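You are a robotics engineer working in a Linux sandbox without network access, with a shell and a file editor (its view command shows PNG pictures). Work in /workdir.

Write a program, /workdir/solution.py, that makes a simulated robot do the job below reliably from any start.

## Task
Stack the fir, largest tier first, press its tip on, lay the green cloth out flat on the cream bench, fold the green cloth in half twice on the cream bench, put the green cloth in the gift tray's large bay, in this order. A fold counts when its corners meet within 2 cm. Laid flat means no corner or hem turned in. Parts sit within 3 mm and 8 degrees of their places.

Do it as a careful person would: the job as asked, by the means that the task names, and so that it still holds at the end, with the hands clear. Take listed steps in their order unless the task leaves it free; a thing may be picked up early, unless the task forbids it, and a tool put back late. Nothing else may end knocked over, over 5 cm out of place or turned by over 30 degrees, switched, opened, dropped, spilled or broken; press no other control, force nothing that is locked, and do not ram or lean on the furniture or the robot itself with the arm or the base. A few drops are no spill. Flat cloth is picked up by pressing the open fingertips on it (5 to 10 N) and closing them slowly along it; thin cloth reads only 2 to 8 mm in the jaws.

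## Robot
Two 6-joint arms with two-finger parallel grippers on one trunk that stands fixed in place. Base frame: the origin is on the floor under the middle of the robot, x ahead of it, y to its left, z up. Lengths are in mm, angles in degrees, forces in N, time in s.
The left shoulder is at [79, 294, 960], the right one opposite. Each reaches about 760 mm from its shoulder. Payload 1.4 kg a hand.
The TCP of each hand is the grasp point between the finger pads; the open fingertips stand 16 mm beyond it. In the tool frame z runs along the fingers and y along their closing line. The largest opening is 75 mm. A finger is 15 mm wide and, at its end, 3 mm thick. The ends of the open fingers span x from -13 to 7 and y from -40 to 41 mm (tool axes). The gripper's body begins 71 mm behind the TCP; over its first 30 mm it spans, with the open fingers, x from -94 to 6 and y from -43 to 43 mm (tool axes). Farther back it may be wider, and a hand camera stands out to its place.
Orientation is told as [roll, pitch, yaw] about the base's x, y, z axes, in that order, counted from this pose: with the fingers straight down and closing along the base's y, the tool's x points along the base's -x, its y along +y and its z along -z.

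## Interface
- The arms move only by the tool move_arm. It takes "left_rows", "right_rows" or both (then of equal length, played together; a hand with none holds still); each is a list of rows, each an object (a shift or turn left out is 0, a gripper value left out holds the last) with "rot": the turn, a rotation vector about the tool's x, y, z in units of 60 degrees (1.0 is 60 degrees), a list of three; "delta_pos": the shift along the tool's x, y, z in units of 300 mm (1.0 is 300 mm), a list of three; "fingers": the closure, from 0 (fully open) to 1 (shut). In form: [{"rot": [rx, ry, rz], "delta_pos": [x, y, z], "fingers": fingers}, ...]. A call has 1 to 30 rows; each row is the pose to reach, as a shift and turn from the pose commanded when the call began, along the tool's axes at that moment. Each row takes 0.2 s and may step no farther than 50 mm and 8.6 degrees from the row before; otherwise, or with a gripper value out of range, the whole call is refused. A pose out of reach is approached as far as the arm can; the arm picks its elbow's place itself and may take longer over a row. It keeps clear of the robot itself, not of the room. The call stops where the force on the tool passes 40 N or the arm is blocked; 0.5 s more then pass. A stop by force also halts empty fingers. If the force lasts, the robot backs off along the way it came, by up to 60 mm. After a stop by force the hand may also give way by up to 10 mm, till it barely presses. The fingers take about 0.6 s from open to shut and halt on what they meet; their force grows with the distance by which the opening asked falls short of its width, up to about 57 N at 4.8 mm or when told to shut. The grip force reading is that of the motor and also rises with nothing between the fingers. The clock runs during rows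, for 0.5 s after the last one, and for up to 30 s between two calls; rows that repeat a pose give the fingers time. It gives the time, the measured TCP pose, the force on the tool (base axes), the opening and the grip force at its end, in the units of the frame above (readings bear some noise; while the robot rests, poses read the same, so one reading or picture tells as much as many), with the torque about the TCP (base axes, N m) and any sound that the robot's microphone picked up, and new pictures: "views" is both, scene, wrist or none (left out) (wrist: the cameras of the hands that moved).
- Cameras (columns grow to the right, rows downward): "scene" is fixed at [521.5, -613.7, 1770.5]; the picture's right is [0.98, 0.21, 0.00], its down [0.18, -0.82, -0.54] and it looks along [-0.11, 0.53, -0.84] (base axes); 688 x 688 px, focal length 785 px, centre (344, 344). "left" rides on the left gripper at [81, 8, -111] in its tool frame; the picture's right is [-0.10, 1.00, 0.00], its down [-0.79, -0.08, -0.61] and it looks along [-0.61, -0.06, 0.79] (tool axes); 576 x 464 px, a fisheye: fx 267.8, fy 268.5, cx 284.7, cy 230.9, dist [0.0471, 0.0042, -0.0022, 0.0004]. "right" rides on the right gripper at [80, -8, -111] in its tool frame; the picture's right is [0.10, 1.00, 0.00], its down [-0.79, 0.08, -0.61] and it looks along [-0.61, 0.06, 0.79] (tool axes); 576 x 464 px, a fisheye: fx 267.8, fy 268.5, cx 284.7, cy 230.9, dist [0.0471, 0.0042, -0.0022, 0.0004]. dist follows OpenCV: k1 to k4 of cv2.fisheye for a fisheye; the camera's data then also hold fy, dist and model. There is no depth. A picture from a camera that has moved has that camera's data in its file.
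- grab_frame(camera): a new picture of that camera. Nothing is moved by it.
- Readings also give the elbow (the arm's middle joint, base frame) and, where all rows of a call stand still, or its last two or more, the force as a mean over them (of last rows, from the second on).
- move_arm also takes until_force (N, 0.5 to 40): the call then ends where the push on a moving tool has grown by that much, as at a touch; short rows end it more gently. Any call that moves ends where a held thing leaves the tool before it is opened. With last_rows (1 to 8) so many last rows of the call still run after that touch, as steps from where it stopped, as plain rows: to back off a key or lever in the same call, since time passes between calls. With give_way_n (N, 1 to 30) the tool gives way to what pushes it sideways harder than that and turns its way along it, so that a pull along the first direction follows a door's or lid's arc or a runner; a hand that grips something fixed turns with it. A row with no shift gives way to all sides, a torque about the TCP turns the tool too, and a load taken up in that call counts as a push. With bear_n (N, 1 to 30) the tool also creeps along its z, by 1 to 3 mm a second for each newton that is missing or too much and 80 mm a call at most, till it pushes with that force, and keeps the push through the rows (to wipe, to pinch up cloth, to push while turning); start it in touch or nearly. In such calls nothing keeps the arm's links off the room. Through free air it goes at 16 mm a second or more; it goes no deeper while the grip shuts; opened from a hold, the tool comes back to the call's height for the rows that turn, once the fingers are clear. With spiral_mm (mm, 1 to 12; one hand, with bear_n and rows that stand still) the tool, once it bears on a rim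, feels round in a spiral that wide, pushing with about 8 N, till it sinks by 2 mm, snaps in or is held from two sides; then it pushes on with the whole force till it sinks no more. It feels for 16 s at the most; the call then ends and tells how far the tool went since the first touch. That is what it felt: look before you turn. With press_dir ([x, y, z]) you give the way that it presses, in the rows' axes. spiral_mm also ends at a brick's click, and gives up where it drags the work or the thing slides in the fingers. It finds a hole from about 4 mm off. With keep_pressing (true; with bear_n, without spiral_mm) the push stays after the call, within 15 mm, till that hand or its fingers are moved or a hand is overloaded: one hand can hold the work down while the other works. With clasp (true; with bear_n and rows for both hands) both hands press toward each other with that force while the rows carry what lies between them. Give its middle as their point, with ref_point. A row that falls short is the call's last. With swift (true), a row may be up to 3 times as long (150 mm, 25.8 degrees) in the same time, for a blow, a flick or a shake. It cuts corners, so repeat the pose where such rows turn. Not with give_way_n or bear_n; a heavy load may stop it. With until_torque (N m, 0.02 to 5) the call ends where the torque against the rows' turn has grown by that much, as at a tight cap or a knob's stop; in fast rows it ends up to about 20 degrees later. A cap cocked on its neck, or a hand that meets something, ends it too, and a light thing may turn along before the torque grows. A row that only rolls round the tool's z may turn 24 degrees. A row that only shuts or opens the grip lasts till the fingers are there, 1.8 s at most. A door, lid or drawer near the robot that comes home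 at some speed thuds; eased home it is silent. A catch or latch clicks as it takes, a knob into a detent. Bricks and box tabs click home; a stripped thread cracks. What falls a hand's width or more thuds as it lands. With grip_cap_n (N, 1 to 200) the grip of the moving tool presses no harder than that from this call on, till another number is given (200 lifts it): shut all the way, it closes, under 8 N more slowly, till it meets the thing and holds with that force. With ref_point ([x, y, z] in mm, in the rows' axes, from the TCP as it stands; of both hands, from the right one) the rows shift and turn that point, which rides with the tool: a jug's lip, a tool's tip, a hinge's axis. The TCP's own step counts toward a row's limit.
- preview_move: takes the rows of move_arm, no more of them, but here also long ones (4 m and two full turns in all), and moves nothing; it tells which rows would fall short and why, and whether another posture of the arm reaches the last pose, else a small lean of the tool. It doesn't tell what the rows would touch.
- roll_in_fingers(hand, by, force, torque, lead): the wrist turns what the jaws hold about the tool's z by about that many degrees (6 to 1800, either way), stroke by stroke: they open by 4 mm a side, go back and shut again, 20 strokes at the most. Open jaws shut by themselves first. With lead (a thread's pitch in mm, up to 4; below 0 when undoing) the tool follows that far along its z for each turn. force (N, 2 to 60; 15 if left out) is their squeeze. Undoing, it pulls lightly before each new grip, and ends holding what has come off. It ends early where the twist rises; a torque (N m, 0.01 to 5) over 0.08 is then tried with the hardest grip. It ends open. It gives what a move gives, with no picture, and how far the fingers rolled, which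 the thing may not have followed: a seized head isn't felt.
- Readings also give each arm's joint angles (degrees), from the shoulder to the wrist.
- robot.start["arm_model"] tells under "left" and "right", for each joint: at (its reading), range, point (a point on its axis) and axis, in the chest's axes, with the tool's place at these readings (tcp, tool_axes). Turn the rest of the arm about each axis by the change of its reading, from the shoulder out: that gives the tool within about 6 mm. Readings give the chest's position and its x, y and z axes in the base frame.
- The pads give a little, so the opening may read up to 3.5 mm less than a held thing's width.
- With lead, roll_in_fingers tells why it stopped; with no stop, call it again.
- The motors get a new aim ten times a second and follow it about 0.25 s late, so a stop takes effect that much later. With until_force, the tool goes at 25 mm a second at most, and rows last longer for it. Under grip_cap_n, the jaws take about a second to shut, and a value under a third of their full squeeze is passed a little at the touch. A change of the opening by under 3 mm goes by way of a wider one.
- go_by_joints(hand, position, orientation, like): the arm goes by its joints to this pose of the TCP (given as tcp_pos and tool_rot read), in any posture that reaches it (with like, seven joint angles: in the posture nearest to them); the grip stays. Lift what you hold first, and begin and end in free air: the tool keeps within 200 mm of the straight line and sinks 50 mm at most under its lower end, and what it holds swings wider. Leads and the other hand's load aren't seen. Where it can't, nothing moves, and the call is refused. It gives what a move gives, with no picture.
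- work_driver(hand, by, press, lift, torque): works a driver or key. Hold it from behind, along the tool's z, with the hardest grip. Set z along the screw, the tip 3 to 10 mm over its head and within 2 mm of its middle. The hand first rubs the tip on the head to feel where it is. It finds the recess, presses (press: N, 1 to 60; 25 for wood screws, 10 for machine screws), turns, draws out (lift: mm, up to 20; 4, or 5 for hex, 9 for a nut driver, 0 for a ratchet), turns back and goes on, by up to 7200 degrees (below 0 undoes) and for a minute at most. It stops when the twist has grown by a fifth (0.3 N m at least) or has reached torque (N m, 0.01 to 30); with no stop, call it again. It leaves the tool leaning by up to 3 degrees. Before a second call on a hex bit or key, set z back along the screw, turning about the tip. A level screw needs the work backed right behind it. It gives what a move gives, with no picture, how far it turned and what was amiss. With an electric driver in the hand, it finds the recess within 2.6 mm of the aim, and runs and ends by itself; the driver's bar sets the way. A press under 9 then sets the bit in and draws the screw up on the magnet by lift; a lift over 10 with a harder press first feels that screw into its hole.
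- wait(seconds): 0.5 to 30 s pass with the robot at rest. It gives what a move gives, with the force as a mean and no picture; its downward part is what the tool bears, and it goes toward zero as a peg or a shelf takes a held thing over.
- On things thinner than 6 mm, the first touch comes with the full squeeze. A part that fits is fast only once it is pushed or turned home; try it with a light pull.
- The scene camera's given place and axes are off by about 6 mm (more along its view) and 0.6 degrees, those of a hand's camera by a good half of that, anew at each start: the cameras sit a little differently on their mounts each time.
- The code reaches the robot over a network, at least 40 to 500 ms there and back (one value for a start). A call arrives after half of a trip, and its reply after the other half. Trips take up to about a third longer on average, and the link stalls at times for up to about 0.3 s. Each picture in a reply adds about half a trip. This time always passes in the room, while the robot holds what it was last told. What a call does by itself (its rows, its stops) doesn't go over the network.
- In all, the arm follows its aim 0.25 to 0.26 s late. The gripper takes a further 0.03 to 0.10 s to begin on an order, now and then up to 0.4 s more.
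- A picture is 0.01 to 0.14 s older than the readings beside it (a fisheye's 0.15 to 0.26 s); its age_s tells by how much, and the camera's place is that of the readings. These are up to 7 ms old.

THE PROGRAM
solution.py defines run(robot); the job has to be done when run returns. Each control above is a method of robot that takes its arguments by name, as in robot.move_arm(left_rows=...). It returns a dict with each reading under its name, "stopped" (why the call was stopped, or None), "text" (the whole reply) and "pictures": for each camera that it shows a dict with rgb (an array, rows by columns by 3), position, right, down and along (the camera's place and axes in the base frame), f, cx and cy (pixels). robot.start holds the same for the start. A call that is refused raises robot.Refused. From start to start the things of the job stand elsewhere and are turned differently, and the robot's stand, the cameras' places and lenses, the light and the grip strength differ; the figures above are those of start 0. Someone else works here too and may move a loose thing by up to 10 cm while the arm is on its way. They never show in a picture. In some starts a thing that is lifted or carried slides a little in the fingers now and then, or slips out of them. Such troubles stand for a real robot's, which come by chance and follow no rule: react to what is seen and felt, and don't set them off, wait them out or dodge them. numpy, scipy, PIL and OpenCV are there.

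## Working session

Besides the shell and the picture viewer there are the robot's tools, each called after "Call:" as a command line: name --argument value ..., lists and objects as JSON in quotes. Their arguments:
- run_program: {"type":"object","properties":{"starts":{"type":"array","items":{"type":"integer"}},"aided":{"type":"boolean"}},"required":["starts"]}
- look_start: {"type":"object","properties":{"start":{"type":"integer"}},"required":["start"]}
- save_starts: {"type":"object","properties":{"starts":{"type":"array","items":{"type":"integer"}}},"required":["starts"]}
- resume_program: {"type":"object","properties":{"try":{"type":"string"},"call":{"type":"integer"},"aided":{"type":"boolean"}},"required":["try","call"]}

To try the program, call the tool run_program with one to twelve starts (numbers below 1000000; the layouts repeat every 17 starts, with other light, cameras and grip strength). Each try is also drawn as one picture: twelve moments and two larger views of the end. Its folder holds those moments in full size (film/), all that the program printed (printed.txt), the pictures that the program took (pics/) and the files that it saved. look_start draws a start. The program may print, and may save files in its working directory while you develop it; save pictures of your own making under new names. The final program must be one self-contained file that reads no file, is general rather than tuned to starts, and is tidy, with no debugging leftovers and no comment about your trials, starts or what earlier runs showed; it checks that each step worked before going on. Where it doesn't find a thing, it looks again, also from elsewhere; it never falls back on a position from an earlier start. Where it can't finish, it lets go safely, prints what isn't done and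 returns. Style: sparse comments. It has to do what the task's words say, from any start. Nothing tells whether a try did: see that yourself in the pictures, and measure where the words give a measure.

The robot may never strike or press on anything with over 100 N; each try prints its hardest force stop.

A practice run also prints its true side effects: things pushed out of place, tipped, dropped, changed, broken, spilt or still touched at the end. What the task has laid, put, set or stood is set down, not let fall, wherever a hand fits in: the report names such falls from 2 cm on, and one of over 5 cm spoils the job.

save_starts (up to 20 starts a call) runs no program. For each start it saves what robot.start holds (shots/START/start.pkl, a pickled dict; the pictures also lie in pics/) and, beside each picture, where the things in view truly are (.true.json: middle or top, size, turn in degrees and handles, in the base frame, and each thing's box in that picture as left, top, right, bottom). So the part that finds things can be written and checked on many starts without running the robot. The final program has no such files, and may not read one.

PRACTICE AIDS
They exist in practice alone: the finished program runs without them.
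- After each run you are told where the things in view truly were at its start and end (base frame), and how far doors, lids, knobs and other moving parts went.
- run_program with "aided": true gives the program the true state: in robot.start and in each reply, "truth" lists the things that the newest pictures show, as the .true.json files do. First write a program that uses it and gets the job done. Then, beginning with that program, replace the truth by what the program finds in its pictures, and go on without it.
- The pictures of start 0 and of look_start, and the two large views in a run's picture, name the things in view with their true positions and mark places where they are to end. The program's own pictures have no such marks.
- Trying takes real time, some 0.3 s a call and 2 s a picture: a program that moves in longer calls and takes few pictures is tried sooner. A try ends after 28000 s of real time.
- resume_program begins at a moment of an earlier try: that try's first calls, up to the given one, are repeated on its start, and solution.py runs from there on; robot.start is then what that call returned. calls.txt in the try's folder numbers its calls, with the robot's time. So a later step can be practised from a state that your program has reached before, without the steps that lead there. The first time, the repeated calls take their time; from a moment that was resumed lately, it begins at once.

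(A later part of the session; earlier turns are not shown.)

```bash
cd /workdir; cat src/a_*.py src/b_*.py src/c_*.py
```

```text
"""Stack the fir, then flatten and fold the cloth and pack it into the gift tray.

Lengths are in mm and angles in degrees. A hand's pose is the point between
its fingertips and its rotation matrix.
"""
import copy
import itertools

import cv2
import numpy as np
from scipy.ndimage import gaussian_filter1d, map_coordinates
from scipy.optimize import least_squares, linear_sum_assignment
from scipy.spatial.distance import cdist
from scipy.spatial.transform import Rotation

BENCH_Z = 740.0
BENCH_SIZE = np.array([580.0, 900.0])
TRAY_SIZE = np.array([336.0, 236.0])
TRAY_RIM_Z = BENCH_Z + 30
TRAY_FLOOR_Z = BENCH_Z + 5
BAY_CENTRE = np.array([50.0, 0.0])
BAY_SIZE = 224.0
SMALL_BAY = np.array([-115.0, 0.0]), np.array([94.0, BAY_SIZE])

UP = np.array([0.0, 0.0, 1.0])
DOWN = np.diag([-1.0, 1.0, -1.0])


class Failed(Exception):
    """A step that could not be done."""


# ---------------------------------------------------------------- geometry

def norm(v):
    return np.linalg.norm(v, axis=-1)


def unit(v):
    v = np.asarray(v, float)
    return v / np.maximum(norm(v), 1e-9)[..., None]


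def dot(a, b):
    return (a * b).sum(-1)


def perp(v):
    return np.stack([-v[..., 1], v[..., 0]], -1)


def bearing(v):
    v = np.asarray(v)
    return np.degrees(np.arctan2(v[..., 1], v[..., 0]))


def heading(angle):
    return np.stack([np.cos(np.radians(angle)), np.sin(np.radians(angle))], -1)


def angle_between(a, b):
    return np.degrees(np.arccos(np.clip(a @ b, -1, 1)))


def wrap(angle, period=360):
    return (angle + period / 2) % period - period / 2


def at(xy, z):
    xy = np.asarray(xy, float)[..., :2]
    return np.concatenate([xy, np.broadcast_to(z, xy.shape[:-1])[..., None]], -1)


def turn(vector):
    return cv2.Rodrigues(np.radians(np.asarray(vector, float)))[0]


def turn_of(R):
    return Rotation.from_matrix(R).as_rotvec(degrees=True)


def attitude(yaw, lean):
    """Jaws level; with a positive lean the fingers point along the yaw."""
    return turn([0, 0, yaw]) @ turn([0, -lean, 0]) @ DOWN


def place(frame, points):
    """Points given in a planar frame (x, y, yaw), in the room."""
    points, u = np.asarray(points, float), heading(frame[2])
    return np.asarray(frame[:2]) + points[..., :1] * u + points[..., 1:2] * perp(u)


def local(frame, points):
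    d, u = np.asarray(points, float)[..., :2] - frame[:2], heading(frame[2])
    return np.stack([d @ u, d @ perp(u)], -1)


def ahead(frame, distance):
    return np.array([*place(frame, [distance, 0]), frame[2]])


def box(size):
    return np.array([[-1, -1], [1, -1], [1, 1], [-1, 1]]) * np.asarray(size) / 2


def along(a, b, step, margin=0.0):
    a, b = np.asarray(a, float), np.asarray(b, float)
    length = norm(b - a)
    return a + np.linspace(margin, length - margin, max(2, int(length / step)))[:, None] * unit(b - a)


def sides(polygon, step, margin):
    """Points on a counter-clockwise polygon, with their inward normals."""
    points, inward = [], []
    for a, b in zip(polygon, np.roll(polygon, -1, 0)):
        points.append(along(a, b, step, margin))
        inward.append(np.tile(perp(unit(b - a)), (len(points[-1]), 1)))
    return np.vstack(points), np.vstack(inward)


# ------------------------------------------------------------------ vision

class View:
    """A picture with its camera."""

    def __init__(self, picture):
        self.rgb = np.asarray(picture['rgb'], np.float32)
        self.t = np.array(picture['position'], float)
        self.R = np.array([picture[k] for k in ('right', 'down', 'along')], float).T
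        self.f = np.array([picture['f'], picture.get('fy', picture['f'])])
        self.c = np.array([picture['cx'], picture['cy']])
        self.lens = picture.get('dist') if picture.get('model') == 'fisheye' else None
        soft = cv2.GaussianBlur(self.rgb, (0, 0), 0.7)
        self.red, self.grey = 2 * soft[..., 0] - soft[..., 1], soft.mean(2)
        tint = (soft[..., 1] + 1) / (soft[..., 0] + 1)
        pale = (self.grey >= np.percentile(self.grey, 70)) & (np.abs(tint - 0.98) < 0.09)
        balanced = soft[..., 0] * (np.median(tint[pale]) if pale.any() else 1)
        self.green = (soft[..., 1] - balanced) / (soft[..., 1] + balanced + 20)
        self.blind = np.ones(self.grey.shape, bool)
        self.blind[2:-2, 2:-2] = False
        if self.lens is not None:
            v, u = np.indices(self.grey.shape)
            self.blind |= np.hypot(u - self.c[0], v - self.c[1]) > 1.07 * self.f[0]

    def posed(self, t, R):
        view = copy.copy(self)
        view.t, view.R = t, R
        return view

    def moved(self, twist, pivot):
        R = turn(twist[3:6])
        return self.posed(pivot + twist[:3] + R @ (self.t - pivot), R @ self.R)

    def bend(self, angle):
        return angle * (1 + sum(k * angle ** (2 * i + 2) for i, k in enumerate(self.lens)))

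    def project(self, points):
        q = (np.asarray(points, float) - self.t) @ self.R
        if self.lens is None:
            return self.c + self.f * q[..., :2] / np.maximum(q[..., 2:], 1)
        angle = np.minimum(np.arctan2(norm(q[..., :2]), q[..., 2]), 1.6)
        return self.c + self.f * unit(q[..., :2]) * self.bend(angle)[..., None]

    def rays(self, pixels):
        q = (np.asarray(pixels, float) - self.c) / self.f
        if self.lens is not None:
            angles = np.linspace(0, 1.5, 300)
            q = unit(q) * np.tan(np.interp(norm(q), self.bend(angles), angles))[..., None]
        return unit(at(q, 1.0)) @ self.R.T

    def cast(self, pixels, z):
        rays = self.rays(pixels)
        return (self.t + rays * ((z - self.t[2]) / np.minimum(rays[..., 2:], -1e-3)))[..., :2]

    def sample(self, image, points):
        return pick(image, self.project(points))

    def normals(self, points, inward):
        """Picture normals of level edges, toward the side that inward names."""
        pixels = self.project(points)
        n = perp(unit(self.project(points + at(perp(inward), 0.0)) - pixels))
        return n * np.sign(((self.project(points + at(inward, 0.0)) - pixels) * n).sum(1))[:, None]


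def pick(image, pixels):
    where = [pixels[..., 1], pixels[..., 0]]
    if image.dtype == bool:
        return map_coordinates(image.view(np.uint8), where, order=0, mode='nearest') > 0
    return map_coordinates(image, where, order=1, mode='nearest')


def grid(low, high, step):
    return np.stack(np.meshgrid(*(np.arange(a, b, step) for a, b in zip(low, high)), indexing='ij'), -1)


def scan_edges(image, blind, pixels, normals, reach, contrast):
    """Rising edges along each normal: their offsets and their weights from 0 to 1."""
    s = np.arange(-np.ceil(reach) - 2, np.ceil(reach) + 2.1, 0.5)
    line = pixels[:, None] + s[:, None] * normals[:, None]
    profile = sum(pick(image, line + k * perp(normals)[:, None]) for k in (-1, 0, 1)) / 3
    hidden = pick(blind, line)
    rise = profile[:, 4:] - profile[:, :-4]
    a, b, c = rise[:, :-2], rise[:, 1:-1], rise[:, 2:]
    peak = (b >= a) & (b > c) & (b > contrast / 3) & ~hidden[:, :-6] & ~hidden[:, 6:]
    offsets = s[3:-3] + 0.25 * np.clip((a - c) / np.minimum(a - 2 * b + c, -1e-9), -1, 1)
    return offsets, peak * np.minimum(b / contrast, 1)


def fit_edges(image, blind, draw, cov, contrast, noise=1.0):
    """Fit a model's outline to a picture, starting from zero parameters with covariance cov.

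    draw(x) gives the outline's pixels and its normals toward the brighter side.
    Returns x, the information that the picture gave, and which points were matched.
    """
    def linearise(x):
        pixels, normals = draw(x)
        steps = [((draw(x + e)[0] - pixels) * normals).sum(1) for e in np.eye(len(x)) * 0.05]
        return pixels, normals, np.array(steps).T / 0.05

    rng = np.random.default_rng(0)
    prior = np.linalg.inv(cov)
    x, spread = np.zeros(len(cov)), 1.5 * cov
    for _ in range(12):
        pixels, normals, J = linearise(x)
        shown = ~pick(blind, pixels)
        if shown.sum() < 4:
            return x, np.zeros_like(cov), np.zeros(len(pixels), bool)
        width = np.median(np.sqrt(((J @ spread) * J).sum(1))[shown])
        if width < 0.8:
            break
        offsets, weights = scan_edges(image, blind, pixels, normals, min(4 * width + 3, 80), contrast)
        blur = max(2.0, 0.8 * width)
        score = cv2.GaussianBlur(weights, (2 * int(3 * blur) + 1, 1), blur) * blur * 2.5
        score = np.pad(np.minimum(score, 1), ((0, 0), (1, 1)))
        tries = rng.multivariate_normal(np.zeros(len(x)), spread, 1500)
        index = np.clip(np.rint(2 * tries @ J.T).astype(int) + score.shape[1] // 2, 0, score.shape[1] - 1)
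        merit = score[np.arange(len(J)), index].sum(1) - 0.15 * (((x + tries) @ prior) * (x + tries)).sum(1)
        best = tries[np.argsort(merit)[-60:]]
        x, spread = x + best.mean(0), 0.9 * np.atleast_2d(np.cov(best.T)) + 0.12 * spread
    for reach in (3.0, 2.0, 1.5, 1.2):
        pixels, normals, J = linearise(x)
        offsets, weights = scan_edges(image, blind, pixels, normals, 1.5 * reach, contrast)
        weights = weights * np.exp(-(offsets / reach) ** 2)
        rows, nearest = np.arange(len(J)), weights.argmax(1)
        offset, weight = offsets[rows, nearest], weights[rows, nearest]
        info = J.T @ (J * weight[:, None]) / noise ** 2
        x = x + np.linalg.solve(info + prior, J.T @ (weight * offset) / noise ** 2 - prior @ x)
    return x, info, weight > 0.2


def tray_walls(step):
    """Points on the middle of the tray's walls and divider, with their normals."""
    points, normals = sides(box(TRAY_SIZE - 6), step, 10)
    x = BAY_CENTRE[0] - BAY_SIZE / 2 - 3
    divider = along([x, -BAY_SIZE / 2], [x, BAY_SIZE / 2], step, 8)
    return np.vstack([points, divider]), np.vstack([normals, np.tile([1.0, 0.0], (len(divider), 1))])


def room_edges(bench, tray, eye):
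    """The bench's edges and those of the tray's rim that face the eye (given in the tray's frame)."""
    points, inward = sides(box(BENCH_SIZE), 16, 10)
    walls, normals = tray_walls(10)
    normals = normals * np.where(((walls - eye) * normals).sum(1) > 0, 1, -1)[:, None]
    return (np.vstack([at(place(bench, points), BENCH_Z), at(place(tray, walls - 3 * normals), TRAY_RIM_Z)]),
            np.vstack([place([0, 0, bench[2]], inward), place([0, 0, tray[2]], normals)]))


def search_outline(view, points, bright, z, yaws):
    """The planar frame at which an outline, brighter toward its normals, fits best."""
    step, low = 2.0, np.array([0.0, -800.0])
    room = at(grid(low, [1100, 800], step), z)
    plan = cv2.GaussianBlur(np.log(view.sample(view.grey, room) + 15), (0, 0), 0.8)
    slope = np.stack(np.gradient(plan), -1) * ~view.sample(view.blind, room)[..., None]
    slope = (slope / (norm(slope)[..., None] + 0.04)).astype(np.float32)
    found = []
    for yaw in yaws:
        cells = np.rint(place([0, 0, yaw], points) / step).astype(int)
        corner = cells.min(0)
        pattern = np.zeros((*(cells.max(0) - corner + 1), 2), np.float32)
        pattern[tuple((cells - corner).T)] = place([0, 0, yaw], bright)
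        _, score, _, spot = cv2.minMaxLoc(cv2.matchTemplate(slope, pattern, cv2.TM_CCORR))
        found.append((score, *(low + (np.array(spot[::-1]) - corner) * step), yaw))
    return np.array(max(found)[1:])


def search_tray(view):
    walls, normals = tray_walls(3)
    return search_outline(view, np.vstack([walls - 3 * normals, walls + 3 * normals]),
                          np.vstack([normals, -normals]), TRAY_RIM_Z, np.arange(-30, 30.1, 1.5))


def find_room(view):
    """The scene camera's corrected pose and the frames of the bench and the tray, or None."""
    points, inward = sides(box(BENCH_SIZE), 4, 10)
    bench = search_outline(view, np.vstack([points + k * inward for k in range(-8, 9, 2)]),
                           np.tile(inward, (9, 1)), BENCH_Z, np.arange(-10, 10.1, 1.0))
    tray = search_tray(view)
    eye = local(tray, view.t)

    def draw(x):
        trial = view.moved(x, view.t)
        edge, bright = room_edges(bench + x[6:9], tray + x[9:], eye)
        return trial.project(edge), trial.normals(edge, bright)

    cov = np.diag(np.square([7, 7, 7, 0.5, 0.5, 0.5, 12, 12, 0.6, 12, 12, 0.8]))
    cov[:3, :3] += 15 ** 2 * np.outer(view.R[:, 2], view.R[:, 2])
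    # The searches have already put both middles on the right pixels.
    def middles(x):
        return view.moved(x, view.t).project([at(bench + x[6:9], BENCH_Z), at(tray + x[9:], TRAY_RIM_Z)]).ravel()
    J = np.array([middles(e) - middles(0 * e) for e in np.eye(12)]).T / np.array([[5], [5], [1.5], [1.5]])
    cov = np.linalg.inv(np.linalg.inv(cov) + J.T @ J)
    x, _, matched = fit_edges(view.grey, view.blind, draw, cov, 25)
    if matched[-len(tray_walls(10)[0]):].mean() < 0.4 or matched.mean() < 0.4:
        return None
    return view.moved(x, view.t), bench + x[6:9], tray + x[9:]


# -------------------------------------------------------------------- arms

SHOULDER = {'left': np.array([60.0, 300.0, 960.0]), 'right': np.array([60.0, -300.0, 960.0])}
UPPER_ARM, FOREARM, ELBOW_KINK, WRIST_LINK = 264.0, 252.2, 13.76, 74.0
JOINT_RANGE = np.array([[-140, 140], [-60, 112], [27, 165], [-85, 85], [8, 172], [-114, 114]], float)
TCP = np.array([0.0, 0.0, -16.0])
WRIST = np.array([-44.0, 0.0, -182.4])
STIFFNESS = np.array([400.0, 400.0, 400.0, 20.0, 15.0, 10.0]) * 1000  # N mm a radian
FRICTION = 0.4
PLATFORM = (np.array([-20.0, 0.0, 0.0]), np.array([360.0, 860.0]), 793.0, 853.0)


def solve_arm(side, p, R):
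    """Joint angles for poses; out of reach shows as an elbow below its range."""
    x, y, z = np.moveaxis(R, -1, 0)
    w = p + R @ WRIST - SHOULDER[side]
    out = at(unit(w[..., :2]), 0.0)
    pitch = np.degrees(np.arctan2(dot(z, out), z[..., 2])) % 360
    link = heading(pitch)
    span = np.stack([w[..., 2], norm(w[..., :2]) - 20], -1) - WRIST_LINK * link
    c = (dot(span, span) - UPPER_ARM ** 2 - FOREARM ** 2) / (2 * UPPER_ARM * FOREARM)
    bend = np.degrees(np.arccos(np.clip(c, -1, 1)))
    lift = bearing(span) - bearing([UPPER_ARM, 0] + FOREARM * heading(bend))
    axis = link[..., 1:] * UP - link[..., :1] * out
    return np.stack([bearing(w), lift, bend + ELBOW_KINK - 100 * np.maximum(c - 1, 0), pitch - lift - bend - ELBOW_KINK,
                     np.degrees(np.arccos(dot(z[..., :2], perp(out)))),
                     np.degrees(np.arctan2(dot(y, axis), -dot(x, axis)))], -1)


def pose_arm(side, q):
    """A point on each joint's axis, the axes, and the hand's pose."""
    plane = turn([0, 0, q[0]])
    shoulder = SHOULDER[side] + 20 * plane[:, 0]
    elbow = shoulder + plane @ turn([0, q[1], 0]) @ UP * UPPER_ARM
    wrist = elbow + plane @ turn([0, q[1] + q[2] - ELBOW_KINK, 0]) @ UP * FOREARM
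    link = plane @ turn([0, q[1] + q[2] + q[3] - 180, 0])
    centre = wrist - WRIST_LINK * link[:, 2]
    R = link @ turn([90 - q[4], 0, 0]) @ turn([0, 0, -q[5]]) @ DOWN
    points = np.array([SHOULDER[side], shoulder, elbow, wrist, centre, centre])
    axes = np.array([UP, plane[:, 1], plane[:, 1], plane[:, 1], link[:, 0], R[:, 2]])
    return points, axes, (centre - R @ WRIST, R)


def slack(side, p, R):
    """How far the joints are from their ends. The elbow counts half, as it turns fast near full stretch."""
    q = solve_arm(side, p, R)
    return (np.minimum(q - JOINT_RANGE[:, 0], JOINT_RANGE[:, 1] - q) * [1, 1, 0.5, 1, 1, 1]).min(-1)


def lowest_corner(R):
    """From a hand's point to the corner on which its leaning fingertips touch down."""
    return R[:, 0] * (-13 if R[2, 0] > 0 else 6)


def hand_balls(p, R, gap):
    """The gripper and its camera as spheres (x, y, z, radius)."""
    finger = np.array([[3, 2, -2, 2], [-3, 2, -2, 2], [3, 3, -15, 3], [-13, 3, -16, 3], [3, 5, -30, 5],
                       [-25, 4, -33, 4], [0, 9, -52, 9], [-40, 4, -46, 4], [-60, 4, -55, 4],
                       [-76, 4, -60, 4], [-90, 4, -64, 4], [-3, 14, -80, 14], [-30, 14, -80, 14]], float)
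    finger[:, 1] += gap / 2
    body = [[x, y, -102, 20] for x in (-12, -44, -76) for y in (-25, 25)]
    body += [[-44, 0, -135, 38], [-44, 0, -182, 36], [25, 0, -140, 10], [55, 0, -135, 12], [93, 0, -142, 24]]
    balls = np.vstack([finger, finger * [1, -1, 1, 1], body])
    return np.column_stack([p + balls[:, :3] @ R.T, balls[:, 3]])


def link_balls(side, p, R):
    """The arm as spheres: first its mount and upper arm (eight), then forearm and wrist."""
    (mount, shoulder, elbow, wrist, centre, _), axes, _ = pose_arm(side, solve_arm(side, p, R))
    kink = np.cross(unit(wrist - elbow), axes[2]) * 45
    points = [mount - 70 * UP, *np.linspace(shoulder, elbow, 7), *np.linspace(elbow + kink, wrist, 7),
              centre + 55 * axes[4]]
    return np.column_stack([points, np.full(len(points), 44.0)])


def arm_balls(side, p, R, gap):
    return np.vstack([hand_balls(p, R, gap), link_balls(side, p, R)])


def lowest(balls):
    return (balls[:, 2] - balls[:, 3]).min()


def ball_gap(a, b):
    return (cdist(a[:, :3], b[:, :3]) - a[:, None, 3] - b[:, 3]).min()


def block_gap(balls, block):
    frame, size, low, high = block
    d = np.column_stack([np.abs(local(frame, balls)) - size / 2,
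                         np.abs(balls[:, 2] - (low + high) / 2) - (high - low) / 2])
    return (norm(np.maximum(d, 0)) + np.minimum(d.max(1), 0) - balls[:, 3]).min()


def tray_gap(balls, tray):
    spots = local(tray, balls)
    outside = np.abs(spots) - TRAY_SIZE / 2
    hollows = [(size / 2 - np.abs(spots - centre)).min(1) for centre, size in ((BAY_CENTRE, BAY_SIZE), SMALL_BAY)]
    level = np.max([norm(np.maximum(outside, 0)) + np.minimum(outside.max(1), 0), *hollows], 0)
    d = np.column_stack([level, balls[:, 2] - TRAY_RIM_Z])
    return (norm(np.maximum(d, 0)) + np.minimum(d.max(1), 0) - balls[:, 3]).min()


def pillar_gap(balls, centre, radius, top):
    d = np.column_stack([norm(balls[:, :2] - centre) - radius, balls[:, 2] - top])
    return (norm(np.maximum(d, 0)) + np.minimum(d.max(1), 0) - balls[:, 3]).min()


def screened(eye, points, balls):
    """Which points the spheres hide from the eye."""
    d, rays = balls[:, :3] - eye, unit(points - eye)
    depth = rays @ d.T
    return ((depth > 0) & ((d * d).sum(1) - depth ** 2 < (balls[:, 3] + 12) ** 2)).any(-1)


class Hand:
    """One arm: its readings, its last aim, and what the pictures told of its true pose."""

    # Spread of six joint zeros, two tilts and three shifts of the mount.
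    FIXED = np.square([1.5, 1.5, 1.5, 2.5, 2.5, 4.5, 1.0, 1.3, 10, 10, 6])
    POSTURAL = np.square([0.3, 0.4, 0.4, 0.7, 0.7, 0.5, 0, 0, 1.5, 1.5, 1.5])
    PLAY = np.square([0.04, 0.04, 0.04, 0.15, 0.15, 0.15, 0, 0, 0.2, 0.2, 0.2])
    POSTURE_SCALE = np.array([25, 25, 30, 35, 25, 60])

    def __init__(self, side, reply):
        self.side = side
        self.read(reply)
        self.aim = self.reading
        self.gap = self.width
        self.fixes, self.fix_weights, self.bias = [], None, np.zeros(6)
        self.tip_pixels = [], []
        self.adrift = True
        self.load = 0.0

    def read(self, reply):
        R = Rotation.from_euler('xyz', reply[self.side + '_tool_rot'], degrees=True).as_matrix() @ DOWN
        self.reading = np.array(reply[self.side + '_tcp_pos']) - R @ TCP, R
        self.width = reply[self.side + '_grip_width']
        self.torque = np.array(reply[self.side + '_ft_torque'])
        self.force = np.array(reply.get(self.side + '_mean force', reply[self.side + '_wrist_force']))

    def posture(self, p, R):
        """The joint angles, and how each source of error moves the hand."""
        q = solve_arm(self.side, p, R)
        points, axes, _ = pose_arm(self.side, q)
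        points, axes = np.vstack([points, points[0], points[0]]), np.vstack([axes, np.eye(3)[:2]])
        return q, np.vstack([np.hstack([np.radians(np.cross(axes, p - points)), axes]), np.eye(6)[:3]]).T

    def kernel(self, a, b):
        near = np.exp(-0.5 * norm((a[0] - b[0]) / self.POSTURE_SCALE) ** 2)
        return (a[1] * (self.FIXED + near * self.POSTURAL)) @ b[1].T

    def error(self, p, R):
        """Mean and covariance of the twist from a read pose to the true one (a Gaussian process)."""
        here = self.posture(p, R)
        cov = self.kernel(here, here) + (here[1] * self.PLAY) @ here[1].T
        if not self.fixes:
            return np.zeros(6), cov
        cross = np.hstack([self.kernel(here, fix) for fix in self.fixes])
        gain = cross @ self.fix_weights
        return gain @ np.concatenate([fix[2] for fix in self.fixes]), cov - gain @ cross.T

    def learn(self, twist, cov, afresh):
        q, J = self.posture(*self.reading)
        if afresh:
            self.fixes = [fix for fix in self.fixes if norm((fix[0] - q) / self.POSTURE_SCALE) > 1.5]
        self.fixes = self.fixes[-59:] + [(q, J, twist, cov + (J * self.PLAY) @ J.T)]
        K = np.block([[self.kernel(a, b) + (a[3] if a is b else 0) for b in self.fixes] for a in self.fixes])
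        self.fix_weights = np.linalg.inv(K)
        self.bias = self.error(*self.reading)[0]

    def truly(self, p, R):
        twist = self.error(p, R)[0]
        return p + twist[:3], turn(twist[3:]) @ R

    def as_read(self, p, R):
        read = p, R
        for _ in range(3):
            twist = self.error(*read)[0]
            read = p - twist[:3], turn(-twist[3:]) @ R
        return read

    def roughly(self, p, R):
        """As read, by the latest error alone."""
        return p - self.bias[:3], turn(-self.bias[3:]) @ R

    def pushing(self, p, R, force, sliding=0.0):
        """The pose to aim at so that the soft joints press down with a force at this one, sliding in a direction."""
        J = self.posture(*self.as_read(p, R))[1][:, :6]
        twist = J @ np.degrees(np.degrees(force * (FRICTION * sliding - UP) @ J[:3]) / STIFFNESS)
        return p + twist[:3], turn(twist[3:]) @ R

    def reaches(self, p, R):
        return slack(self.side, *self.as_read(p, R)) > 0

    @property
    def pose(self):
        return self.truly(*self.reading)

    @property
    def balls(self):
        return arm_balls(self.side, *self.pose, self.width)

    def eye(self, picture):
        """The hand's picture, its camera placed as the fingertips in it show."""
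        view, (p, R) = View(picture), self.reading
        weight, pull = 1e-3 * np.eye(3), np.zeros(3)
        for tip, pixels in zip(np.array([[5.2, -39.8, 0], [5.2, 39.8, 0]]) @ R.T + p, self.tip_pixels):
            pixel = find_fingertip(view, view.project(tip)) if self.width > 74 else None
            if pixel is not None:
                pixels.append(pixel)
            if pixels:
                ray = view.rays(np.median(pixels, 0))
                across = np.eye(3) - np.outer(ray, ray)
                weight, pull = weight + across, pull + across @ (tip - view.t)
        view.t = view.t + np.linalg.solve(weight, pull)
        half = self.width / 2
        shape = np.array([[10, half + 7, 3], [14, half + 24, -62], [14, 52, -90], [5, 45, -130], [0, 35, -190]])
        mask = np.zeros(view.blind.shape, np.uint8)
        cv2.fillPoly(mask, [np.int32(view.project(np.vstack([shape, shape[::-1] * [1, -1, 1]]) @ R.T + p))], 1)
        view.gripper = mask > 0
        return view


def find_fingertip(view, pixel):
    """The apex of the dark finger near a pixel, if it stands against a plain bright ground."""
    u, v = np.int32(pixel) - 16
    patch = cv2.resize(view.rgb[v:v + 32, u:u + 32].max(2), None, fx=4, fy=4)
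    ground = np.percentile(patch[:16], 5)
    _, labels = cv2.connectedComponents(np.uint8(patch < (ground + patch.min()) / 2))
    if ground < 70 or not labels[-1].any():
        return None
    rows, columns = np.nonzero(labels == np.bincount(labels[-1][labels[-1] > 0]).argmax())
    if np.ptp(columns[rows <= rows.min() + 16]) > 44:
        return None
    return np.array([columns[rows <= rows.min() + 4].mean(), rows.min()]) / 4 - 0.375 + [u, v]
```

```bash
cd /workdir; cat src/d_*.py
```

```text
# ------------------------------------------------------- moving and looking

class Cell:
    """The robot and what it knows of the bench."""

    def __init__(self, robot):
        self.robot = robot
        self.left, self.right = Hand('left', robot.start), Hand('right', robot.start)
        self.hands = self.left, self.right
        self.camera = View(robot.start['pictures']['scene'])
        self.bench = self.tray = self.post = None
        self.parts = {}
        self.heard = ''

    def other(self, hand):
        return self.right if hand is self.left else self.left

    def drive(self, tracks, **options):
        """Play rows of (position, rotation, gap), given as read. Tells whether they ran to the end."""
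        views = options.pop('views', None)
        # A picture is older than its readings, so the arms rest before it.
        count = max(len(track) for track in tracks.values()) + 2 * bool(views)
        for first in range(0, count, 30):
            rows = {}
            for hand, track in tracks.items():
                p0, R0 = hand.aim
                track = (track + track[-1:] * count)[first:min(first + 30, count)]
                rows[hand.side + '_rows'] = [
                    {'delta_pos': (R0.T @ (p + R @ TCP - p0 - R0 @ TCP) / 300).tolist(),
                     'rot': (turn_of(R0.T @ R) / 60).tolist(),
                     'fingers': float(np.clip(1 - gap / 75, 0, 1))} for p, R, gap in track]
                hand.aim, hand.gap = track[-1][:2], track[-1][2]
            if views and first + 30 >= count:
                options['views'] = views
            self.reply = self.robot.move_arm(**rows, **options)
            self.heard += self.reply.get('heard', '')
            cut = bool(self.reply['stopped']) or 'out of reach' in self.reply['text']
            for hand in self.hands:
                hand.read(self.reply)
                if hand in tracks and cut:
                    hand.aim, hand.adrift = hand.reading, True
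            for hand in tracks: trace(self, hand, count, options)  #dev
            if cut:
                return False
        return True

    def follow(self, ways, step=30.0, swing=7.0, rest=0, **options):
        """Move hands together through true poses (position, rotation[, gap]) on straight lines."""
        knots = {}
        for hand, way in ways.items():
            knots[hand] = [(*hand.aim, hand.gap)]
            for p, R, *gap in way:
                knots[hand].append((*hand.as_read(p, R), gap[0] if gap else knots[hand][-1][2]))
        tracks = {hand: [] for hand in ways}
        for legs in zip(*(zip(k, k[1:]) for k in knots.values())):
            rows = max(max(norm(b[0] - a[0]) / step, norm(turn_of(a[1].T @ b[1])) / swing) for a, b in legs)
            for track, (a, b) in zip(tracks.values(), legs):
                for t in np.linspace(0, 1, max(1, int(np.ceil(rows - 0.1))) + 1)[1:]:
                    track.append((a[0] + t * (b[0] - a[0]), a[1] @ turn(t * turn_of(a[1].T @ b[1])),
                                  a[2] + t * (b[2] - a[2])))
        return self.drive({hand: track + track[-1:] * rest for hand, track in tracks.items()}, **options)

    def glide(self, hand, *pose, **options):
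        return self.follow({hand: [pose]}, **options)

    def grip(self, hand, gap, **options):
        return self.drive({hand: [(*hand.aim, gap)] * 2}, **options)

    def clearance(self, hand, p, R, gap, without=None, alone=False):
        """The room that an arm has at a pose, the bench's top aside."""
        links, balls = link_balls(hand.side, p, R), hand_balls(p, R, gap)
        if hand.load:
            balls = np.vstack([balls, [[*at(p[:2] + hand.load * heading(a), p[2]), 2] for a in range(0, 360, 45)]])
        # The robot guards its own body by the pose that it reads.
        read = np.column_stack([p - hand.bias[:3] + (balls[:, :3] - p) @ turn(hand.bias[3:]), balls[:, 3]])
        gaps = [block_gap(balls, PLATFORM) - 5, block_gap(read, PLATFORM) - 12, ball_gap(balls, links[:8])]
        balls = np.vstack([balls, links[4:]])
        if not alone:
            gaps.append(ball_gap(balls, arm_balls(self.other(hand).side, *self.other(hand).reading, 75)))
        if self.bench is not None:
            gaps.append(BENCH_SIZE[0] / 2 - (local(self.bench, balls)[:, 0] + balls[:, 3]).max())
            gaps.append(tray_gap(balls, self.tray))
        pillars = [(centre, part.radius, BENCH_Z + part.height) for part, centre in self.parts.items()]
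        if self.post is not None:
            pillars += [(self.post, *size) for size in FIR_ENVELOPE]
        return min(gaps + [pillar_gap(balls, *pillar) for pillar in pillars if pillar[0] is not without])

    def route(self, hand, p, R, gap):
        """Read poses on a way by the joints, arching as high and wide as it must."""
        start, goal = solve_arm(hand.side, *hand.aim), solve_arm(hand.side, *hand.as_read(p, R))
        t, rng = np.linspace(0, 1, 61)[:, None], np.random.default_rng(0)
        ramp = np.clip(np.minimum(t, 1 - t) * 4, 0, 1)
        rise = np.array([0, -1, 0, 1, 0, 0])
        detours = [(arch * rise, arch * rise) for arch in (0, 6, 12, 20, 30, 42)]
        detours += list(rng.uniform(5, 35, (70, 2, 1)) * rise + rng.normal(0, [12, 5, 18, 8, 15, 20], (70, 2, 6)))
        best = None
        for rank, (first, last) in enumerate(detours):
            s = np.clip((t - 0.17) / 0.66, 0, 1) if rank else t
            qs = start + s * (goal - start) + ramp * (first + s * (last - first))
            qs[1:-1] = np.clip(qs[1:-1], *(JOINT_RANGE + [-2, 2]).T)
            poses = [pose_arm(hand.side, q)[2] for q in qs]
            room = np.array([min(self.clearance(hand, *pose, max(gap, hand.width)),
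                                 lowest(hand_balls(*pose, 75)) - BENCH_Z - 15) for pose in poses[::2]])
            ends = np.minimum(np.where(t[::2, 0] < 0.5, room[0], room[-1]) - 3, 25)
            lack = min((room - ends - ramp[::2, 0] * (25 - ends)).min(), 0)
            if best is None or lack > best[0] + 1:
                best = lack, poses
            if best[0] >= -1 - 0.05 * rank:
                break
        if best[0] < -2: say('   route lack', round(best[0], 1))  #dev
        return best[1]

    def travel(self, hand, p, R, gap=None, step=42.0, again=True, **options):
        """Go through free air to a true pose."""
        gap = hand.gap if gap is None else gap
        if hand.adrift:
            self.restate_aim(hand)
        poses = [hand.aim] + self.route(hand, p, R, gap)[1:]
        joints = np.abs(np.diff([solve_arm(hand.side, *pose) for pose in poses], axis=0)).max(1)
        cost = np.cumsum([0] + [max(norm(b[0] - a[0]) / step, norm(turn_of(a[1].T @ b[1])) / 8, q / 10, 1e-6)
                                for a, b, q in zip(poses, poses[1:], joints)])
        track = []
        for mark in np.interp(np.linspace(0, cost[-1], int(cost[-1]) + 2)[1:], cost, np.arange(len(cost))):
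            i = min(int(mark), len(poses) - 2)
            (pa, Ra), (pb, Rb), t = poses[i], poses[i + 1], mark - i
            track.append((pa + t * (pb - pa), Ra @ turn(t * turn_of(Ra.T @ Rb)), gap))
        return (self.drive({hand: track + track[-1:]}, **options)
                or again and not hand.load and self.travel(hand, p, R, gap, step / 2, False, **options))

    def restate_aim(self, hand):
        """Rows count from the last commanded pose, which is known only roughly after a move was cut short."""
        q = np.clip(solve_arm(hand.side, *hand.aim), *JOINT_RANGE.T)
        p, R = pose_arm(hand.side, q)[2]
        try:
            self.reply = self.robot.go_by_joints(
                hand=hand.side, position=(p + R @ TCP).tolist(),
                orientation=Rotation.from_matrix(R @ DOWN).as_euler('xyz', degrees=True).tolist())
        except self.robot.Refused:
            say('   RESTATE refused')  #dev
            return
        hand.read(self.reply)
        hand.adrift = bool(self.reply['stopped'])
        hand.aim = hand.reading if hand.adrift else (p, R)
        say('   RESTATE'); trace(self, hand, 0, {})  #dev

    def hide_robot(self, view, hands):
        """Mark what the platform and these arms cover in a view."""
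        view = view.posed(view.t, view.R)
        shape = view.blind.shape
        rays = view.rays(grid([1.5, 1.5], shape, 4)[..., ::-1])
        hidden = screened(view.t, view.t + rays, np.vstack([hand.balls for hand in hands]))
        frame, size, low, high = PLATFORM
        ends = [(at(frame[:2] + k * (size / 2 + 6), z) - view.t) / (rays + 1e-9) for k, z in ((-1, low), (1, high))]
        hidden |= np.maximum(np.minimum(*ends).max(-1), 0) < np.maximum(*ends).min(-1)
        view.blind = view.blind | (cv2.resize(np.uint8(hidden), shape[::-1], interpolation=cv2.INTER_NEAREST) > 0)
        return view

    def picture(self, camera):
        """The picture that came with the last move, else a new one."""
        picture = self.reply['pictures'].pop(camera, None)
        return picture or self.robot.grab_frame(camera=camera)['pictures'][camera]

    def glance(self, hand):
        """The hand's view, placed by the edges of bench and tray; view.hand is the hand's true pose."""
        view, (p, R) = hand.eye(self.picture(hand.side)), hand.reading
        twist, cov = hand.error(p, R)
        view.blind = self.hide_robot(view.moved(twist, p), [self.other(hand)]).blind
        points, inward = room_edges(self.bench, self.tray, local(self.tray, view.t))
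        blind = view.blind | view.gripper | (cv2.dilate(np.uint8(view.green > 0.15), np.ones((7, 7))) > 0)

        def draw(x):
            trial = view.moved(twist + x, p)
            return trial.project(points), trial.normals(points, inward)

        for doubt in (0, 1):
            cov = cov + doubt * np.diag(np.square([10, 10, 10, 1.5, 1.5, 1.5]))
            x, info, matched = fit_edges(view.grey, blind, draw, cov, 25, noise=1.5)
            shown = (~pick(blind, draw(x)[0])).sum()
            found = matched.sum() >= max(15 + 25 * doubt, (0.55 + 0.2 * doubt) * shown)
            if found:
                break
        say('   glance' + '?' * doubt, hand.side, matched.sum(), '/', shown, 'twist', twist, 'x', x, 'sd', np.sqrt(np.diag(cov))[:3], np.sqrt(np.diag(np.linalg.inv(np.linalg.inv(cov) + info)))[:3])  #dev
        if not found:
            x = np.zeros(6)
        else:
            own = np.linalg.inv(info + 1e-4 * np.eye(6))
            hand.learn(twist + x + own @ np.linalg.solve(cov, x), own, afresh=doubt)
        view = view.moved(twist + x, p)
        view.hand = p + (twist + x)[:3], turn((twist + x)[3:]) @ R
        return view

    def stand_aside(self, hand, points):
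        """Take an arm out of the scene camera's view of some points."""
        def hidden(balls):
            return screened(self.camera.t, points, balls).mean()

        outward, here = np.sign(SHOULDER[hand.side][1]), hand.pose[0]
        options = []
        for swing in (-25, 0, 25, 50, 75):
            for radius, z, lean in ((215, 985.0, 8), (300, 985.0, 8), (330, 1150.0, 40)):
                p = at(SHOULDER[hand.side][:2] + radius * heading(outward * swing), z)
                R = attitude(outward * swing, lean)
                options.append((hidden(arm_balls(hand.side, p, R, 75)) + 1e-6 * norm(p - here) - 1e-5 * min(swing, 0), p, R))
        least, p, R = min(options, key=lambda option: option[0])
        if hidden(hand.balls) > least:
            self.travel(hand, p, R)

    def make_way(self, hand):
        """Draw an arm back over its own side."""
        outward = np.sign(SHOULDER[hand.side][1])
        p = hand.pose[0]
        if outward * p[1] < 270 or p[2] < 950:
            self.travel(hand, at(SHOULDER[hand.side][:2] + 215 * heading(outward * 25), 985.0), attitude(outward * 25, 8))

    def overlook(self, points):
        """The scene camera's view, with the arms clear of some points."""
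        for hand in self.hands:
            self.stand_aside(hand, points)
        self.reply = {'pictures': {}}
        view = View(self.picture('scene')).posed(self.camera.t, self.camera.R)
        return self.hide_robot(view, self.hands)

    def peer(self, spot):
        """The nearer hand's view straight down at a spot."""
        hand = self.left if spot[1] > 0 else self.right
        self.warm_up(hand)
        self.make_way(self.other(hand))
        radial = bearing(spot[:2] - SHOULDER[hand.side][:2])
        for short, twist in itertools.product((0, 60, -60, 130, 200, 300, 400), (0, 50, -50, 95, -95)):
            R = attitude(radial + twist, max(short, 0) / 8 - 15)
            p = at(spot[:2] - short * heading(radial), BENCH_Z + 320) - R @ [100, 0, -127]
            if slack(hand.side, *hand.roughly(p, R)) > 5 and self.clearance(hand, p, R, 75) > 20:
                self.travel(hand, p, R, 75, views='wrist')
                break
        view = self.glance(hand)
        view.blind = view.blind | view.gripper
        return view

    def bench_points(self):
        return at(place(self.bench, grid(-BENCH_SIZE / 2 + 20, BENCH_SIZE / 2, 45).reshape(-1, 2)), BENCH_Z)

    def on_bench(self, points, margin=0.0):
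        return (np.abs(local(self.bench, points)) < BENCH_SIZE / 2 - margin).all(-1)

    def learn_room(self):
        """Find bench and tray, then let both hands find themselves over them."""
        for far in (800, 500, 650):
            room = find_room(self.overlook(at(grid([200, -500], [far, 500], 50).reshape(-1, 2), BENCH_Z)))
            if room:
                break
        else:
            raise Failed('the bench and the tray were not found')
        self.camera, self.bench, self.tray = room
        say('room', self.bench, self.tray)  #dev

    def warm_up(self, hand):
        """First fixes of a hand's true pose, from high above."""
        outward = np.sign(SHOULDER[hand.side][1])
        for x, y, z, yaw in ((410, 200, 980, 0), (380, 140, 900, -35), (410, 260, 940, 25), (370, 120, 980, -20)):
            if len(hand.fixes) >= 2:
                return
            self.make_way(self.other(hand))
            self.travel(hand, np.array([x, outward * y, z + 30.0 * (outward < 0)]), attitude(outward * yaw, 14), 75, views='wrist')
            self.glance(hand)
        if not hand.fixes:
            raise Failed(f'the {hand.side} camera does not see the bench')

    def press(self, poses, force):
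        """Lower hands onto what lies at their poses and bear on it. Returns the poses that do so."""
        self.follow({hand: [(p + 7 * UP, R)] for hand, (p, R) in poses.items()}, step=14, rest=2)
        free = {hand: 0.6 * hand.force[2] for hand in poses}
        aims = {hand: (p + (p - hand.pose[0]) * [0.6, 0.6, 0], R) for hand, (p, R) in poses.items()}
        for _ in range(6):
            self.follow({hand: [hand.pushing(*aims[hand], force)] for hand in poses}, step=5, rest=2)
            lack = {hand: 0.4 * (aims[hand][0][2] - hand.pose[0][2]) + 0.35 * (force + free[hand] - hand.force[2])
                    for hand in poses}
            if all(abs(depth) < 0.5 + 0.06 * force for depth in lack.values()):
                break
            aims = {hand: (p - lack[hand] * UP, R) for hand, (p, R) in aims.items()}
        return aims
```

```bash
cd /workdir; sed -n 1,290p src/e_fir.py
```

```text
# ----------------------------------------------------------------- the fir

class Part:
    """A turned piece, as rings of (radius, height)."""

    def __init__(self, name, *rings):
        self.name, self.radius, self.height = name, rings[0][0], rings[-1][1]
        circle = heading(np.arange(0, 360, 5))
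        self.points = np.vstack([at(radius * circle, z) for radius, z in rings])

    def outline(self, view, base, R=np.eye(3), swell=0.0):
        scale = 1 + swell / self.radius
        pixels = view.project(base + (self.points * [scale, scale, 1]) @ R.T)
        normals = heading(np.arange(0, 360, 10))
        return pixels[(pixels @ normals.T).argmax(0)], normals


TIERS = [Part(name + ' tier', (radius, 0.0), (radius, 6.7), (radius - 9, 17.0)) for name, radius in
         (('largest', 29.0), ('large', 25.7), ('middle', 22.5), ('small', 19.2), ('smallest', 16.0))]
TIP = Part('tip', (13.0, 0.0), (13.0, 10.0), (1.0, 31.0))
FOOT = Part('foot', (42.0, 0.0), (42.0, 14.0))
POST_RADIUS = 4.0
POST_TOP_Z = TRAY_FLOOR_Z + 128
FIRST_SEAT_Z = TRAY_FLOOR_Z + 35
FIR_ENVELOPE = ((30, FIRST_SEAT_Z + 30), (23, FIRST_SEAT_Z + 62), (16, FIRST_SEAT_Z + 118))


def fit_part(view, part, centre, spread=3.0):
    """Where a part stands on the bench, how much wider it looks than it is, and how well it fits."""
    def draw(x):
        return part.outline(view, at(centre + x[:2], BENCH_Z), swell=x[2])

    x, _, matched = fit_edges(view.red, view.blind, draw, np.diag([spread ** 2, spread ** 2, 4.0]), 12, noise=0.5)
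    return centre + x[:2], x[2], matched.mean()


def green_spots(view):
    """Middle and radius of each small round green thing, taken to stand on the bench."""
    spots, green = [], cv2.GaussianBlur(view.green, (0, 0), 1.0)
    # The higher levels part neighbours that touch in the picture; the cloth's squares are too pale for them.
    for level, core in ((0.06, 0.17), (0.14, 0.35), (0.3, 0.37)):
        for contour in cv2.findContours(np.uint8(green > level), cv2.RETR_EXTERNAL, cv2.CHAIN_APPROX_NONE)[0]:
            if len(contour) < 16 or cv2.contourArea(contour) < 30:
                continue
            points = view.cast(contour[:, 0], BENCH_Z + 4)
            away = unit(points.mean(0) - view.t[:2])
            depth, across = points @ away, points @ perp(away)
            radius = np.ptp(across) / 2
            centre = (depth.min() + radius) * away + (across.min() + radius) * perp(away)
            if not 9 < radius < 38 or np.ptp(depth) > 130 or any(norm(centre - spot) < 15 for spot, _ in spots):
                continue
            fits = [(part, *fit_part(view, part, centre)) for part in TIERS + [TIP] if -9.1 < part.radius - radius < 5]
            part, centre, swell, quality = max(fits, key=lambda fit: fit[3] - 0.1 * abs(fit[2]))
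            inside = cv2.fillPoly(np.zeros(green.shape, np.uint8), [contour], 1) > 0
            if quality > 0.6 and np.percentile(green[inside], 85) > core and view.blind[inside].mean() < 0.3:
                spots.append((centre, part.radius + swell + 0.4))
    return spots


def find_foot(view, tray):
    """The middle of the dark red disc in the tray, or None."""
    cells = place(tray, grid(-TRAY_SIZE / 2, TRAY_SIZE / 2, 2.0))
    redness = np.float32(view.sample(view.green, at(cells, TRAY_FLOOR_Z + FOOT.height)))
    redness = np.float32(redness < np.median(redness) - 0.07)
    disc = np.float32(cv2.getStructuringElement(cv2.MORPH_ELLIPSE, (41, 41)))
    cover = cv2.filter2D(redness, -1, disc / disc.sum(), borderType=cv2.BORDER_CONSTANT)
    if cover.max() < 0.3:
        return None
    centre = cells[np.unravel_index(cover.argmax(), cover.shape)]
    x = fit_edges(view.grey, view.blind, lambda x: FOOT.outline(view, at(centre + x, TRAY_FLOOR_Z)), 9 * np.eye(2), 20)[0]
    return centre + x


def find_post_top(view, guess):
    """The middle of the post's pale end in a hand's view, or None."""
    cells = guess + grid([-16, -16], [16, 16], 0.5)
    plan = np.log(np.maximum(view.sample(view.red, at(cells, POST_TOP_Z)), 0) + 30)
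    circle = heading(np.arange(0, 360, 15))
    index = grid([0, 0], plan.shape, 1)[..., None, ::-1]
    drop = pick(plan, index + circle * 2 * (POST_RADIUS - 1.2)) - pick(plan, index + circle * 2 * (POST_RADIUS + 1.2))
    score = np.clip(drop, -0.3, 0.3).mean(-1)
    centre = cells[np.unravel_index(score.argmax(), score.shape)]

    def draw(x):
        rim = at(centre + x[:2] + (POST_RADIUS + x[2]) * circle, POST_TOP_Z)
        return view.project(rim), view.normals(rim, -circle)

    x, _, matched = fit_edges(view.red, view.blind, draw, np.diag([0.5, 0.5, 0.04]), 15, noise=0.5)
    say('   post top', centre + x[:2], 'from', guess, round(score.max(), 2), matched.mean(), round(x[2], 2))  #dev
    return centre + x[:2] if score.max() > 0.15 and matched.mean() > 0.7 else None


def stray_blobs(view, known):
    """Small green patches beside some known (part, base): their rough place, and their outline's pixels with a mark where it is cut."""
    covered = np.zeros(view.blind.shape, np.uint8)
    for part, base in known:
        cv2.fillConvexPoly(covered, np.int32(np.rint(part.outline(view, base, swell=2.0)[0])), 1)
    covered = (cv2.dilate(covered, np.ones((5, 5))) > 0) | view.blind
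    cut = cv2.dilate(np.uint8(covered), np.ones((5, 5))) > 0
    green = cv2.GaussianBlur(view.green, (0, 0), 1.0)
    peak = cv2.dilate(green, np.ones((9, 9)))
    mask = cv2.morphologyEx(np.uint8((green > np.clip(0.45 * peak, 0.07, 0.16)) & ~covered), cv2.MORPH_OPEN, np.ones((3, 3)))
    blobs = []
    for contour in cv2.findContours(mask, cv2.RETR_EXTERNAL, cv2.CHAIN_APPROX_NONE)[0]:
        points = view.cast(contour[:, 0], BENCH_Z + 18)
        if 200 < area(points) < 6000 and pick(peak, contour[:, 0]).max() > 0.17:
            blobs.append((centroid(points), contour[:, 0], pick(cut, contour[:, 0])))
    return blobs


def fit_fallen(part, sightings):
    """Base and axis of a part that may lie any way up, from its blobs in several views."""
    normals = heading(np.arange(0, 360, 10))
    extremes = [(pixels @ normals.T).argmax(0) for _, _, pixels, _ in sightings]

    def pose(x):
        R = turn([x[3], x[4], 0])
        return x[:3] - 8 * R[:, 2], R

    def misfit(x):
        return np.concatenate([(dot(part.outline(view, *pose(x))[0] - pixels[k], normals) + x[5])[~cut[k]]
                               for (view, _, pixels, cut), k in zip(sightings, extremes)] + [2 * x[5:]])

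    def cost(fit):
        """Outlines hardly tell a tier's top from its bottom; the place of the hole does."""
        base, R = pose(fit.x)
        holes = [view.sample(view.rgb[..., 1] - view.rgb[..., 0], base + part.height * R[:, 2] * ((view.t - base) @ R[:, 2] > 0))
                 for view, *_ in sightings]
        return (fit.cost + 5) * (1 if part is TIP else np.mean(np.maximum(holes, 0)) + 10)

    guess = at(np.mean([spot for _, spot, _, _ in sightings], 0), BENCH_Z + 18)
    fits = [least_squares(misfit, [*guess, *tilt * heading(azimuth), 0], loss='cauchy', x_scale=[1, 1, 1, 4, 4, 1], ftol=1e-3)
            for tilt in (20, 100, 165) for azimuth in range(0, 360, 60)]
    say('   fallen', len(sightings), [(round(f.cost), round(cost(f)), round(norm(f.x[3:5]))) for f in sorted(fits, key=cost)[:16:3]])  #dev
    return pose(min(fits, key=cost).x)


class Fir:
    """Stacks the tiers on the post and presses the tip on."""

    # Leaning back, the gripper's body passes beside the post and the camera looks down it.
    THREADING_LEANS = (-21, -17, -25)
    FETCHING_LEANS = (0, 15, 28, 36, 42, 46, 49)
    SIGHT_OFFSET = 1.3  # a held part lies this much nearer to the camera's side than its outline shows

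    def __init__(self, cell):
        self.cell = cell
        self.loose = TIERS + [TIP]

    def build(self):
        cell = self.cell
        self.survey(cell.camera)
        seat = FIRST_SEAT_Z
        for part in TIERS + [TIP]:
            for attempt in range(8):
                felt = self.mount(part, seat)
                if felt and self.seen_seated(seat):
                    break
                for hand in cell.hands:
                    if hand.load:
                        hand.load = 0.0
                        self.rescue(part, hand.pose[0][:2])
                self.survey()
                if attempt > 2 or part not in cell.parts:
                    self.rescue(part, cell.parts.pop(part, cell.post))
                if part not in cell.parts and (felt or self.seen_seated(seat)):
                    break
            else:
                raise Failed(f'the {part.name} is not on the fir')
            self.loose.remove(part)
            seat += part.height
        if 'snap' not in cell.heard:
            raise Failed('the tip did not snap onto the post')

    def survey(self, view=None):
        """Find the foot and the loose parts; a hand looks for what the scene camera misses."""
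        cell = self.cell
        view = view or cell.overlook(cell.bench_points())
        cell.parts = {}
        self.note_foot(view)
        self.note_parts(view, self.loose)
        cell.warm_up(cell.right)
        for hand, x, y, lean in ((cell.right, 400, -80, 22), (cell.right, 300, -200, 0), (cell.right, 420, -330, 25),
                                 (cell.left, 380, 60, 15), (cell.left, 380, 280, 15)):
            missing = [part for part in self.loose if part not in cell.parts]
            if not missing and cell.post is not None:
                break
            cell.warm_up(hand)
            cell.make_way(cell.other(hand))
            p = np.array([x, cell.bench[1] + y, 940.0])
            cell.travel(hand, p, attitude(bearing(p - SHOULDER[hand.side]), lean), 75, views='wrist')
            view = cell.glance(hand)
            self.note_foot(view)
            self.note_parts(view, missing)
        say('survey', cell.post, {p.name: c for p, c in cell.parts.items()})  #dev
        if cell.post is None:
            raise Failed("the fir's foot was not found")

    def note_foot(self, view):
        if self.cell.post is None:
            self.cell.post = find_foot(view, self.cell.tray)

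    def note_parts(self, view, parts, near=None):
        """Tell some parts in a view by their size. Returns those seen."""
        cell = self.cell
        taken = [centre for part, centre in cell.parts.items() if part not in parts]
        spots = [(centre, radius) for centre, radius in green_spots(view)
                 if cell.on_bench(centre, -10) and (near is None or norm(centre - near) < 130)
                 and all(norm(centre - other) > 25 for other in taken) and not self.behind_post(view, centre)]
        say('   spots', [(np.round(c, 1).tolist(), round(float(r), 1)) for c, r in spots])  #dev
        if not spots:
            return []
        misfit = np.array([[abs(part.radius - radius) / (3 if norm(cell.parts.get(part, 0) - centre) < 15 else 1)
                            for centre, radius in spots] for part in parts])
        seen = {parts[i]: spots[j][0] for i, j in zip(*linear_sum_assignment(np.minimum(misfit, 3) ** 2))
                if misfit[i, j] < (2.5 if near is None else 1.2)}
        cell.parts = {part: centre for part, centre in cell.parts.items()
                      if all(norm(centre - other) > 15 for other in seen.values())} | seen
        return list(seen)

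    def behind_post(self, view, centre):
        if self.cell.post is None:
            return False
        stack = np.array([[*self.cell.post, FIRST_SEAT_Z + 17 * k, 8] for k in range(7 - len(self.loose))])
        return screened(view.t, at(centre, BENCH_Z + 8), stack)

    @staticmethod
    def hold_pose(centre, z, R):
        """The pose at which the fingertips' lowest corner is level with a part's base, on its diameter."""
        return at(centre, z) - lowest_corner(R) * [0.3, 0.3, 1], R

    def best_attitude(self, hand, part, centre, leans, heights, prefer=None):
        """The merit and rotation of the roomiest way to hold a part at some heights over a place."""
        cell, best = self.cell, (-np.inf, None)
        radial = bearing(centre - SHOULDER[hand.side][:2])
        for rank, lean in enumerate(leans):
            for twist in range(-110, 111, 10):
                R = attitude(radial + twist, lean)
                poses = [self.hold_pose(centre, z, R) for z in heights]
                spare = min(slack(hand.side, *pose) for pose in poses)
                if spare < -8:
                    continue
                room = min(cell.clearance(hand, *pose, self.opening(part), centre, alone=True) for pose in poses)
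                merit = min(room, 16) + 0.4 * min(spare, 12) - 1.5 * rank - 0.03 * abs(twist - (prefer or 0))
                if room > 3 and merit > best[0] and all(hand.reaches(*pose) for pose in poses):
                    best = merit, R
        return best

    @staticmethod
    def opening(part):
        return min(75.0, 2 * part.radius + 20)

    def mount(self, part, seat):
        cell, hand = self.cell, self.cell.right
        if part not in cell.parts:
            return False
        heights = (BENCH_Z, BENCH_Z + 45, BENCH_Z + 80)
        R = self.best_attitude(hand, part, cell.parts[part], self.THREADING_LEANS, heights, 50)[1]
        if R is None:
            if not self.fetch(part):
                return False
            R = self.best_attitude(hand, part, cell.parts[part], self.THREADING_LEANS, heights, 50)[1]
        held = R is not None and self.pick_up(hand, part, R)
        return held and self.thread(hand, part, held, seat)

    def fetch(self, part):
        """Bring a part that lies awkwardly to a free place where the right hand can take it."""
        cell = self.cell
        heights = (BENCH_Z, BENCH_Z + 45)
        ways = [(*self.best_attitude(hand, part, cell.parts[part], self.FETCHING_LEANS + self.THREADING_LEANS, heights), hand)
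                for hand in cell.hands]
        _, R, hand = max(ways, key=lambda way: way[0] + 3 * (way[2] is cell.right))
        if R is None:
            raise Failed(f'the {part.name} is out of reach')
        cell.warm_up(hand)
        spot, there = self.free_place(hand, part, np.degrees(np.arcsin(-R[2, 0])), cell.parts[part])
        say('fetch', part.name, hand.side, spot)  #dev
        return self.pick_up(hand, part, R) and self.put_down(hand, part, spot, there)

    def free_place(self, hand, part, lean, near):
        """A roomy place beside the tray, and the rotation with which the hand sets a part there."""
        cell, heights = self.cell, (BENCH_Z, BENCH_Z + 45)
        others = [centre for other, centre in cell.parts.items() if other is not part]
        places = []
        for spot in place(cell.tray, grid([-100, TRAY_SIZE[1] / 2 + 45], [260, TRAY_SIZE[1] / 2 + 200], 20).reshape(-1, 2)):
            room = min([norm(spot - centre) for centre in others] + [110])
            if room > 66 and norm(spot - SHOULDER['right'][:2]) < 545:
                places.append((room - 0.1 * norm(spot - near), spot))
        for _, spot in sorted(places, key=lambda entry: -entry[0]):
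            R = self.best_attitude(hand, part, spot, [lean], heights)[1]
```

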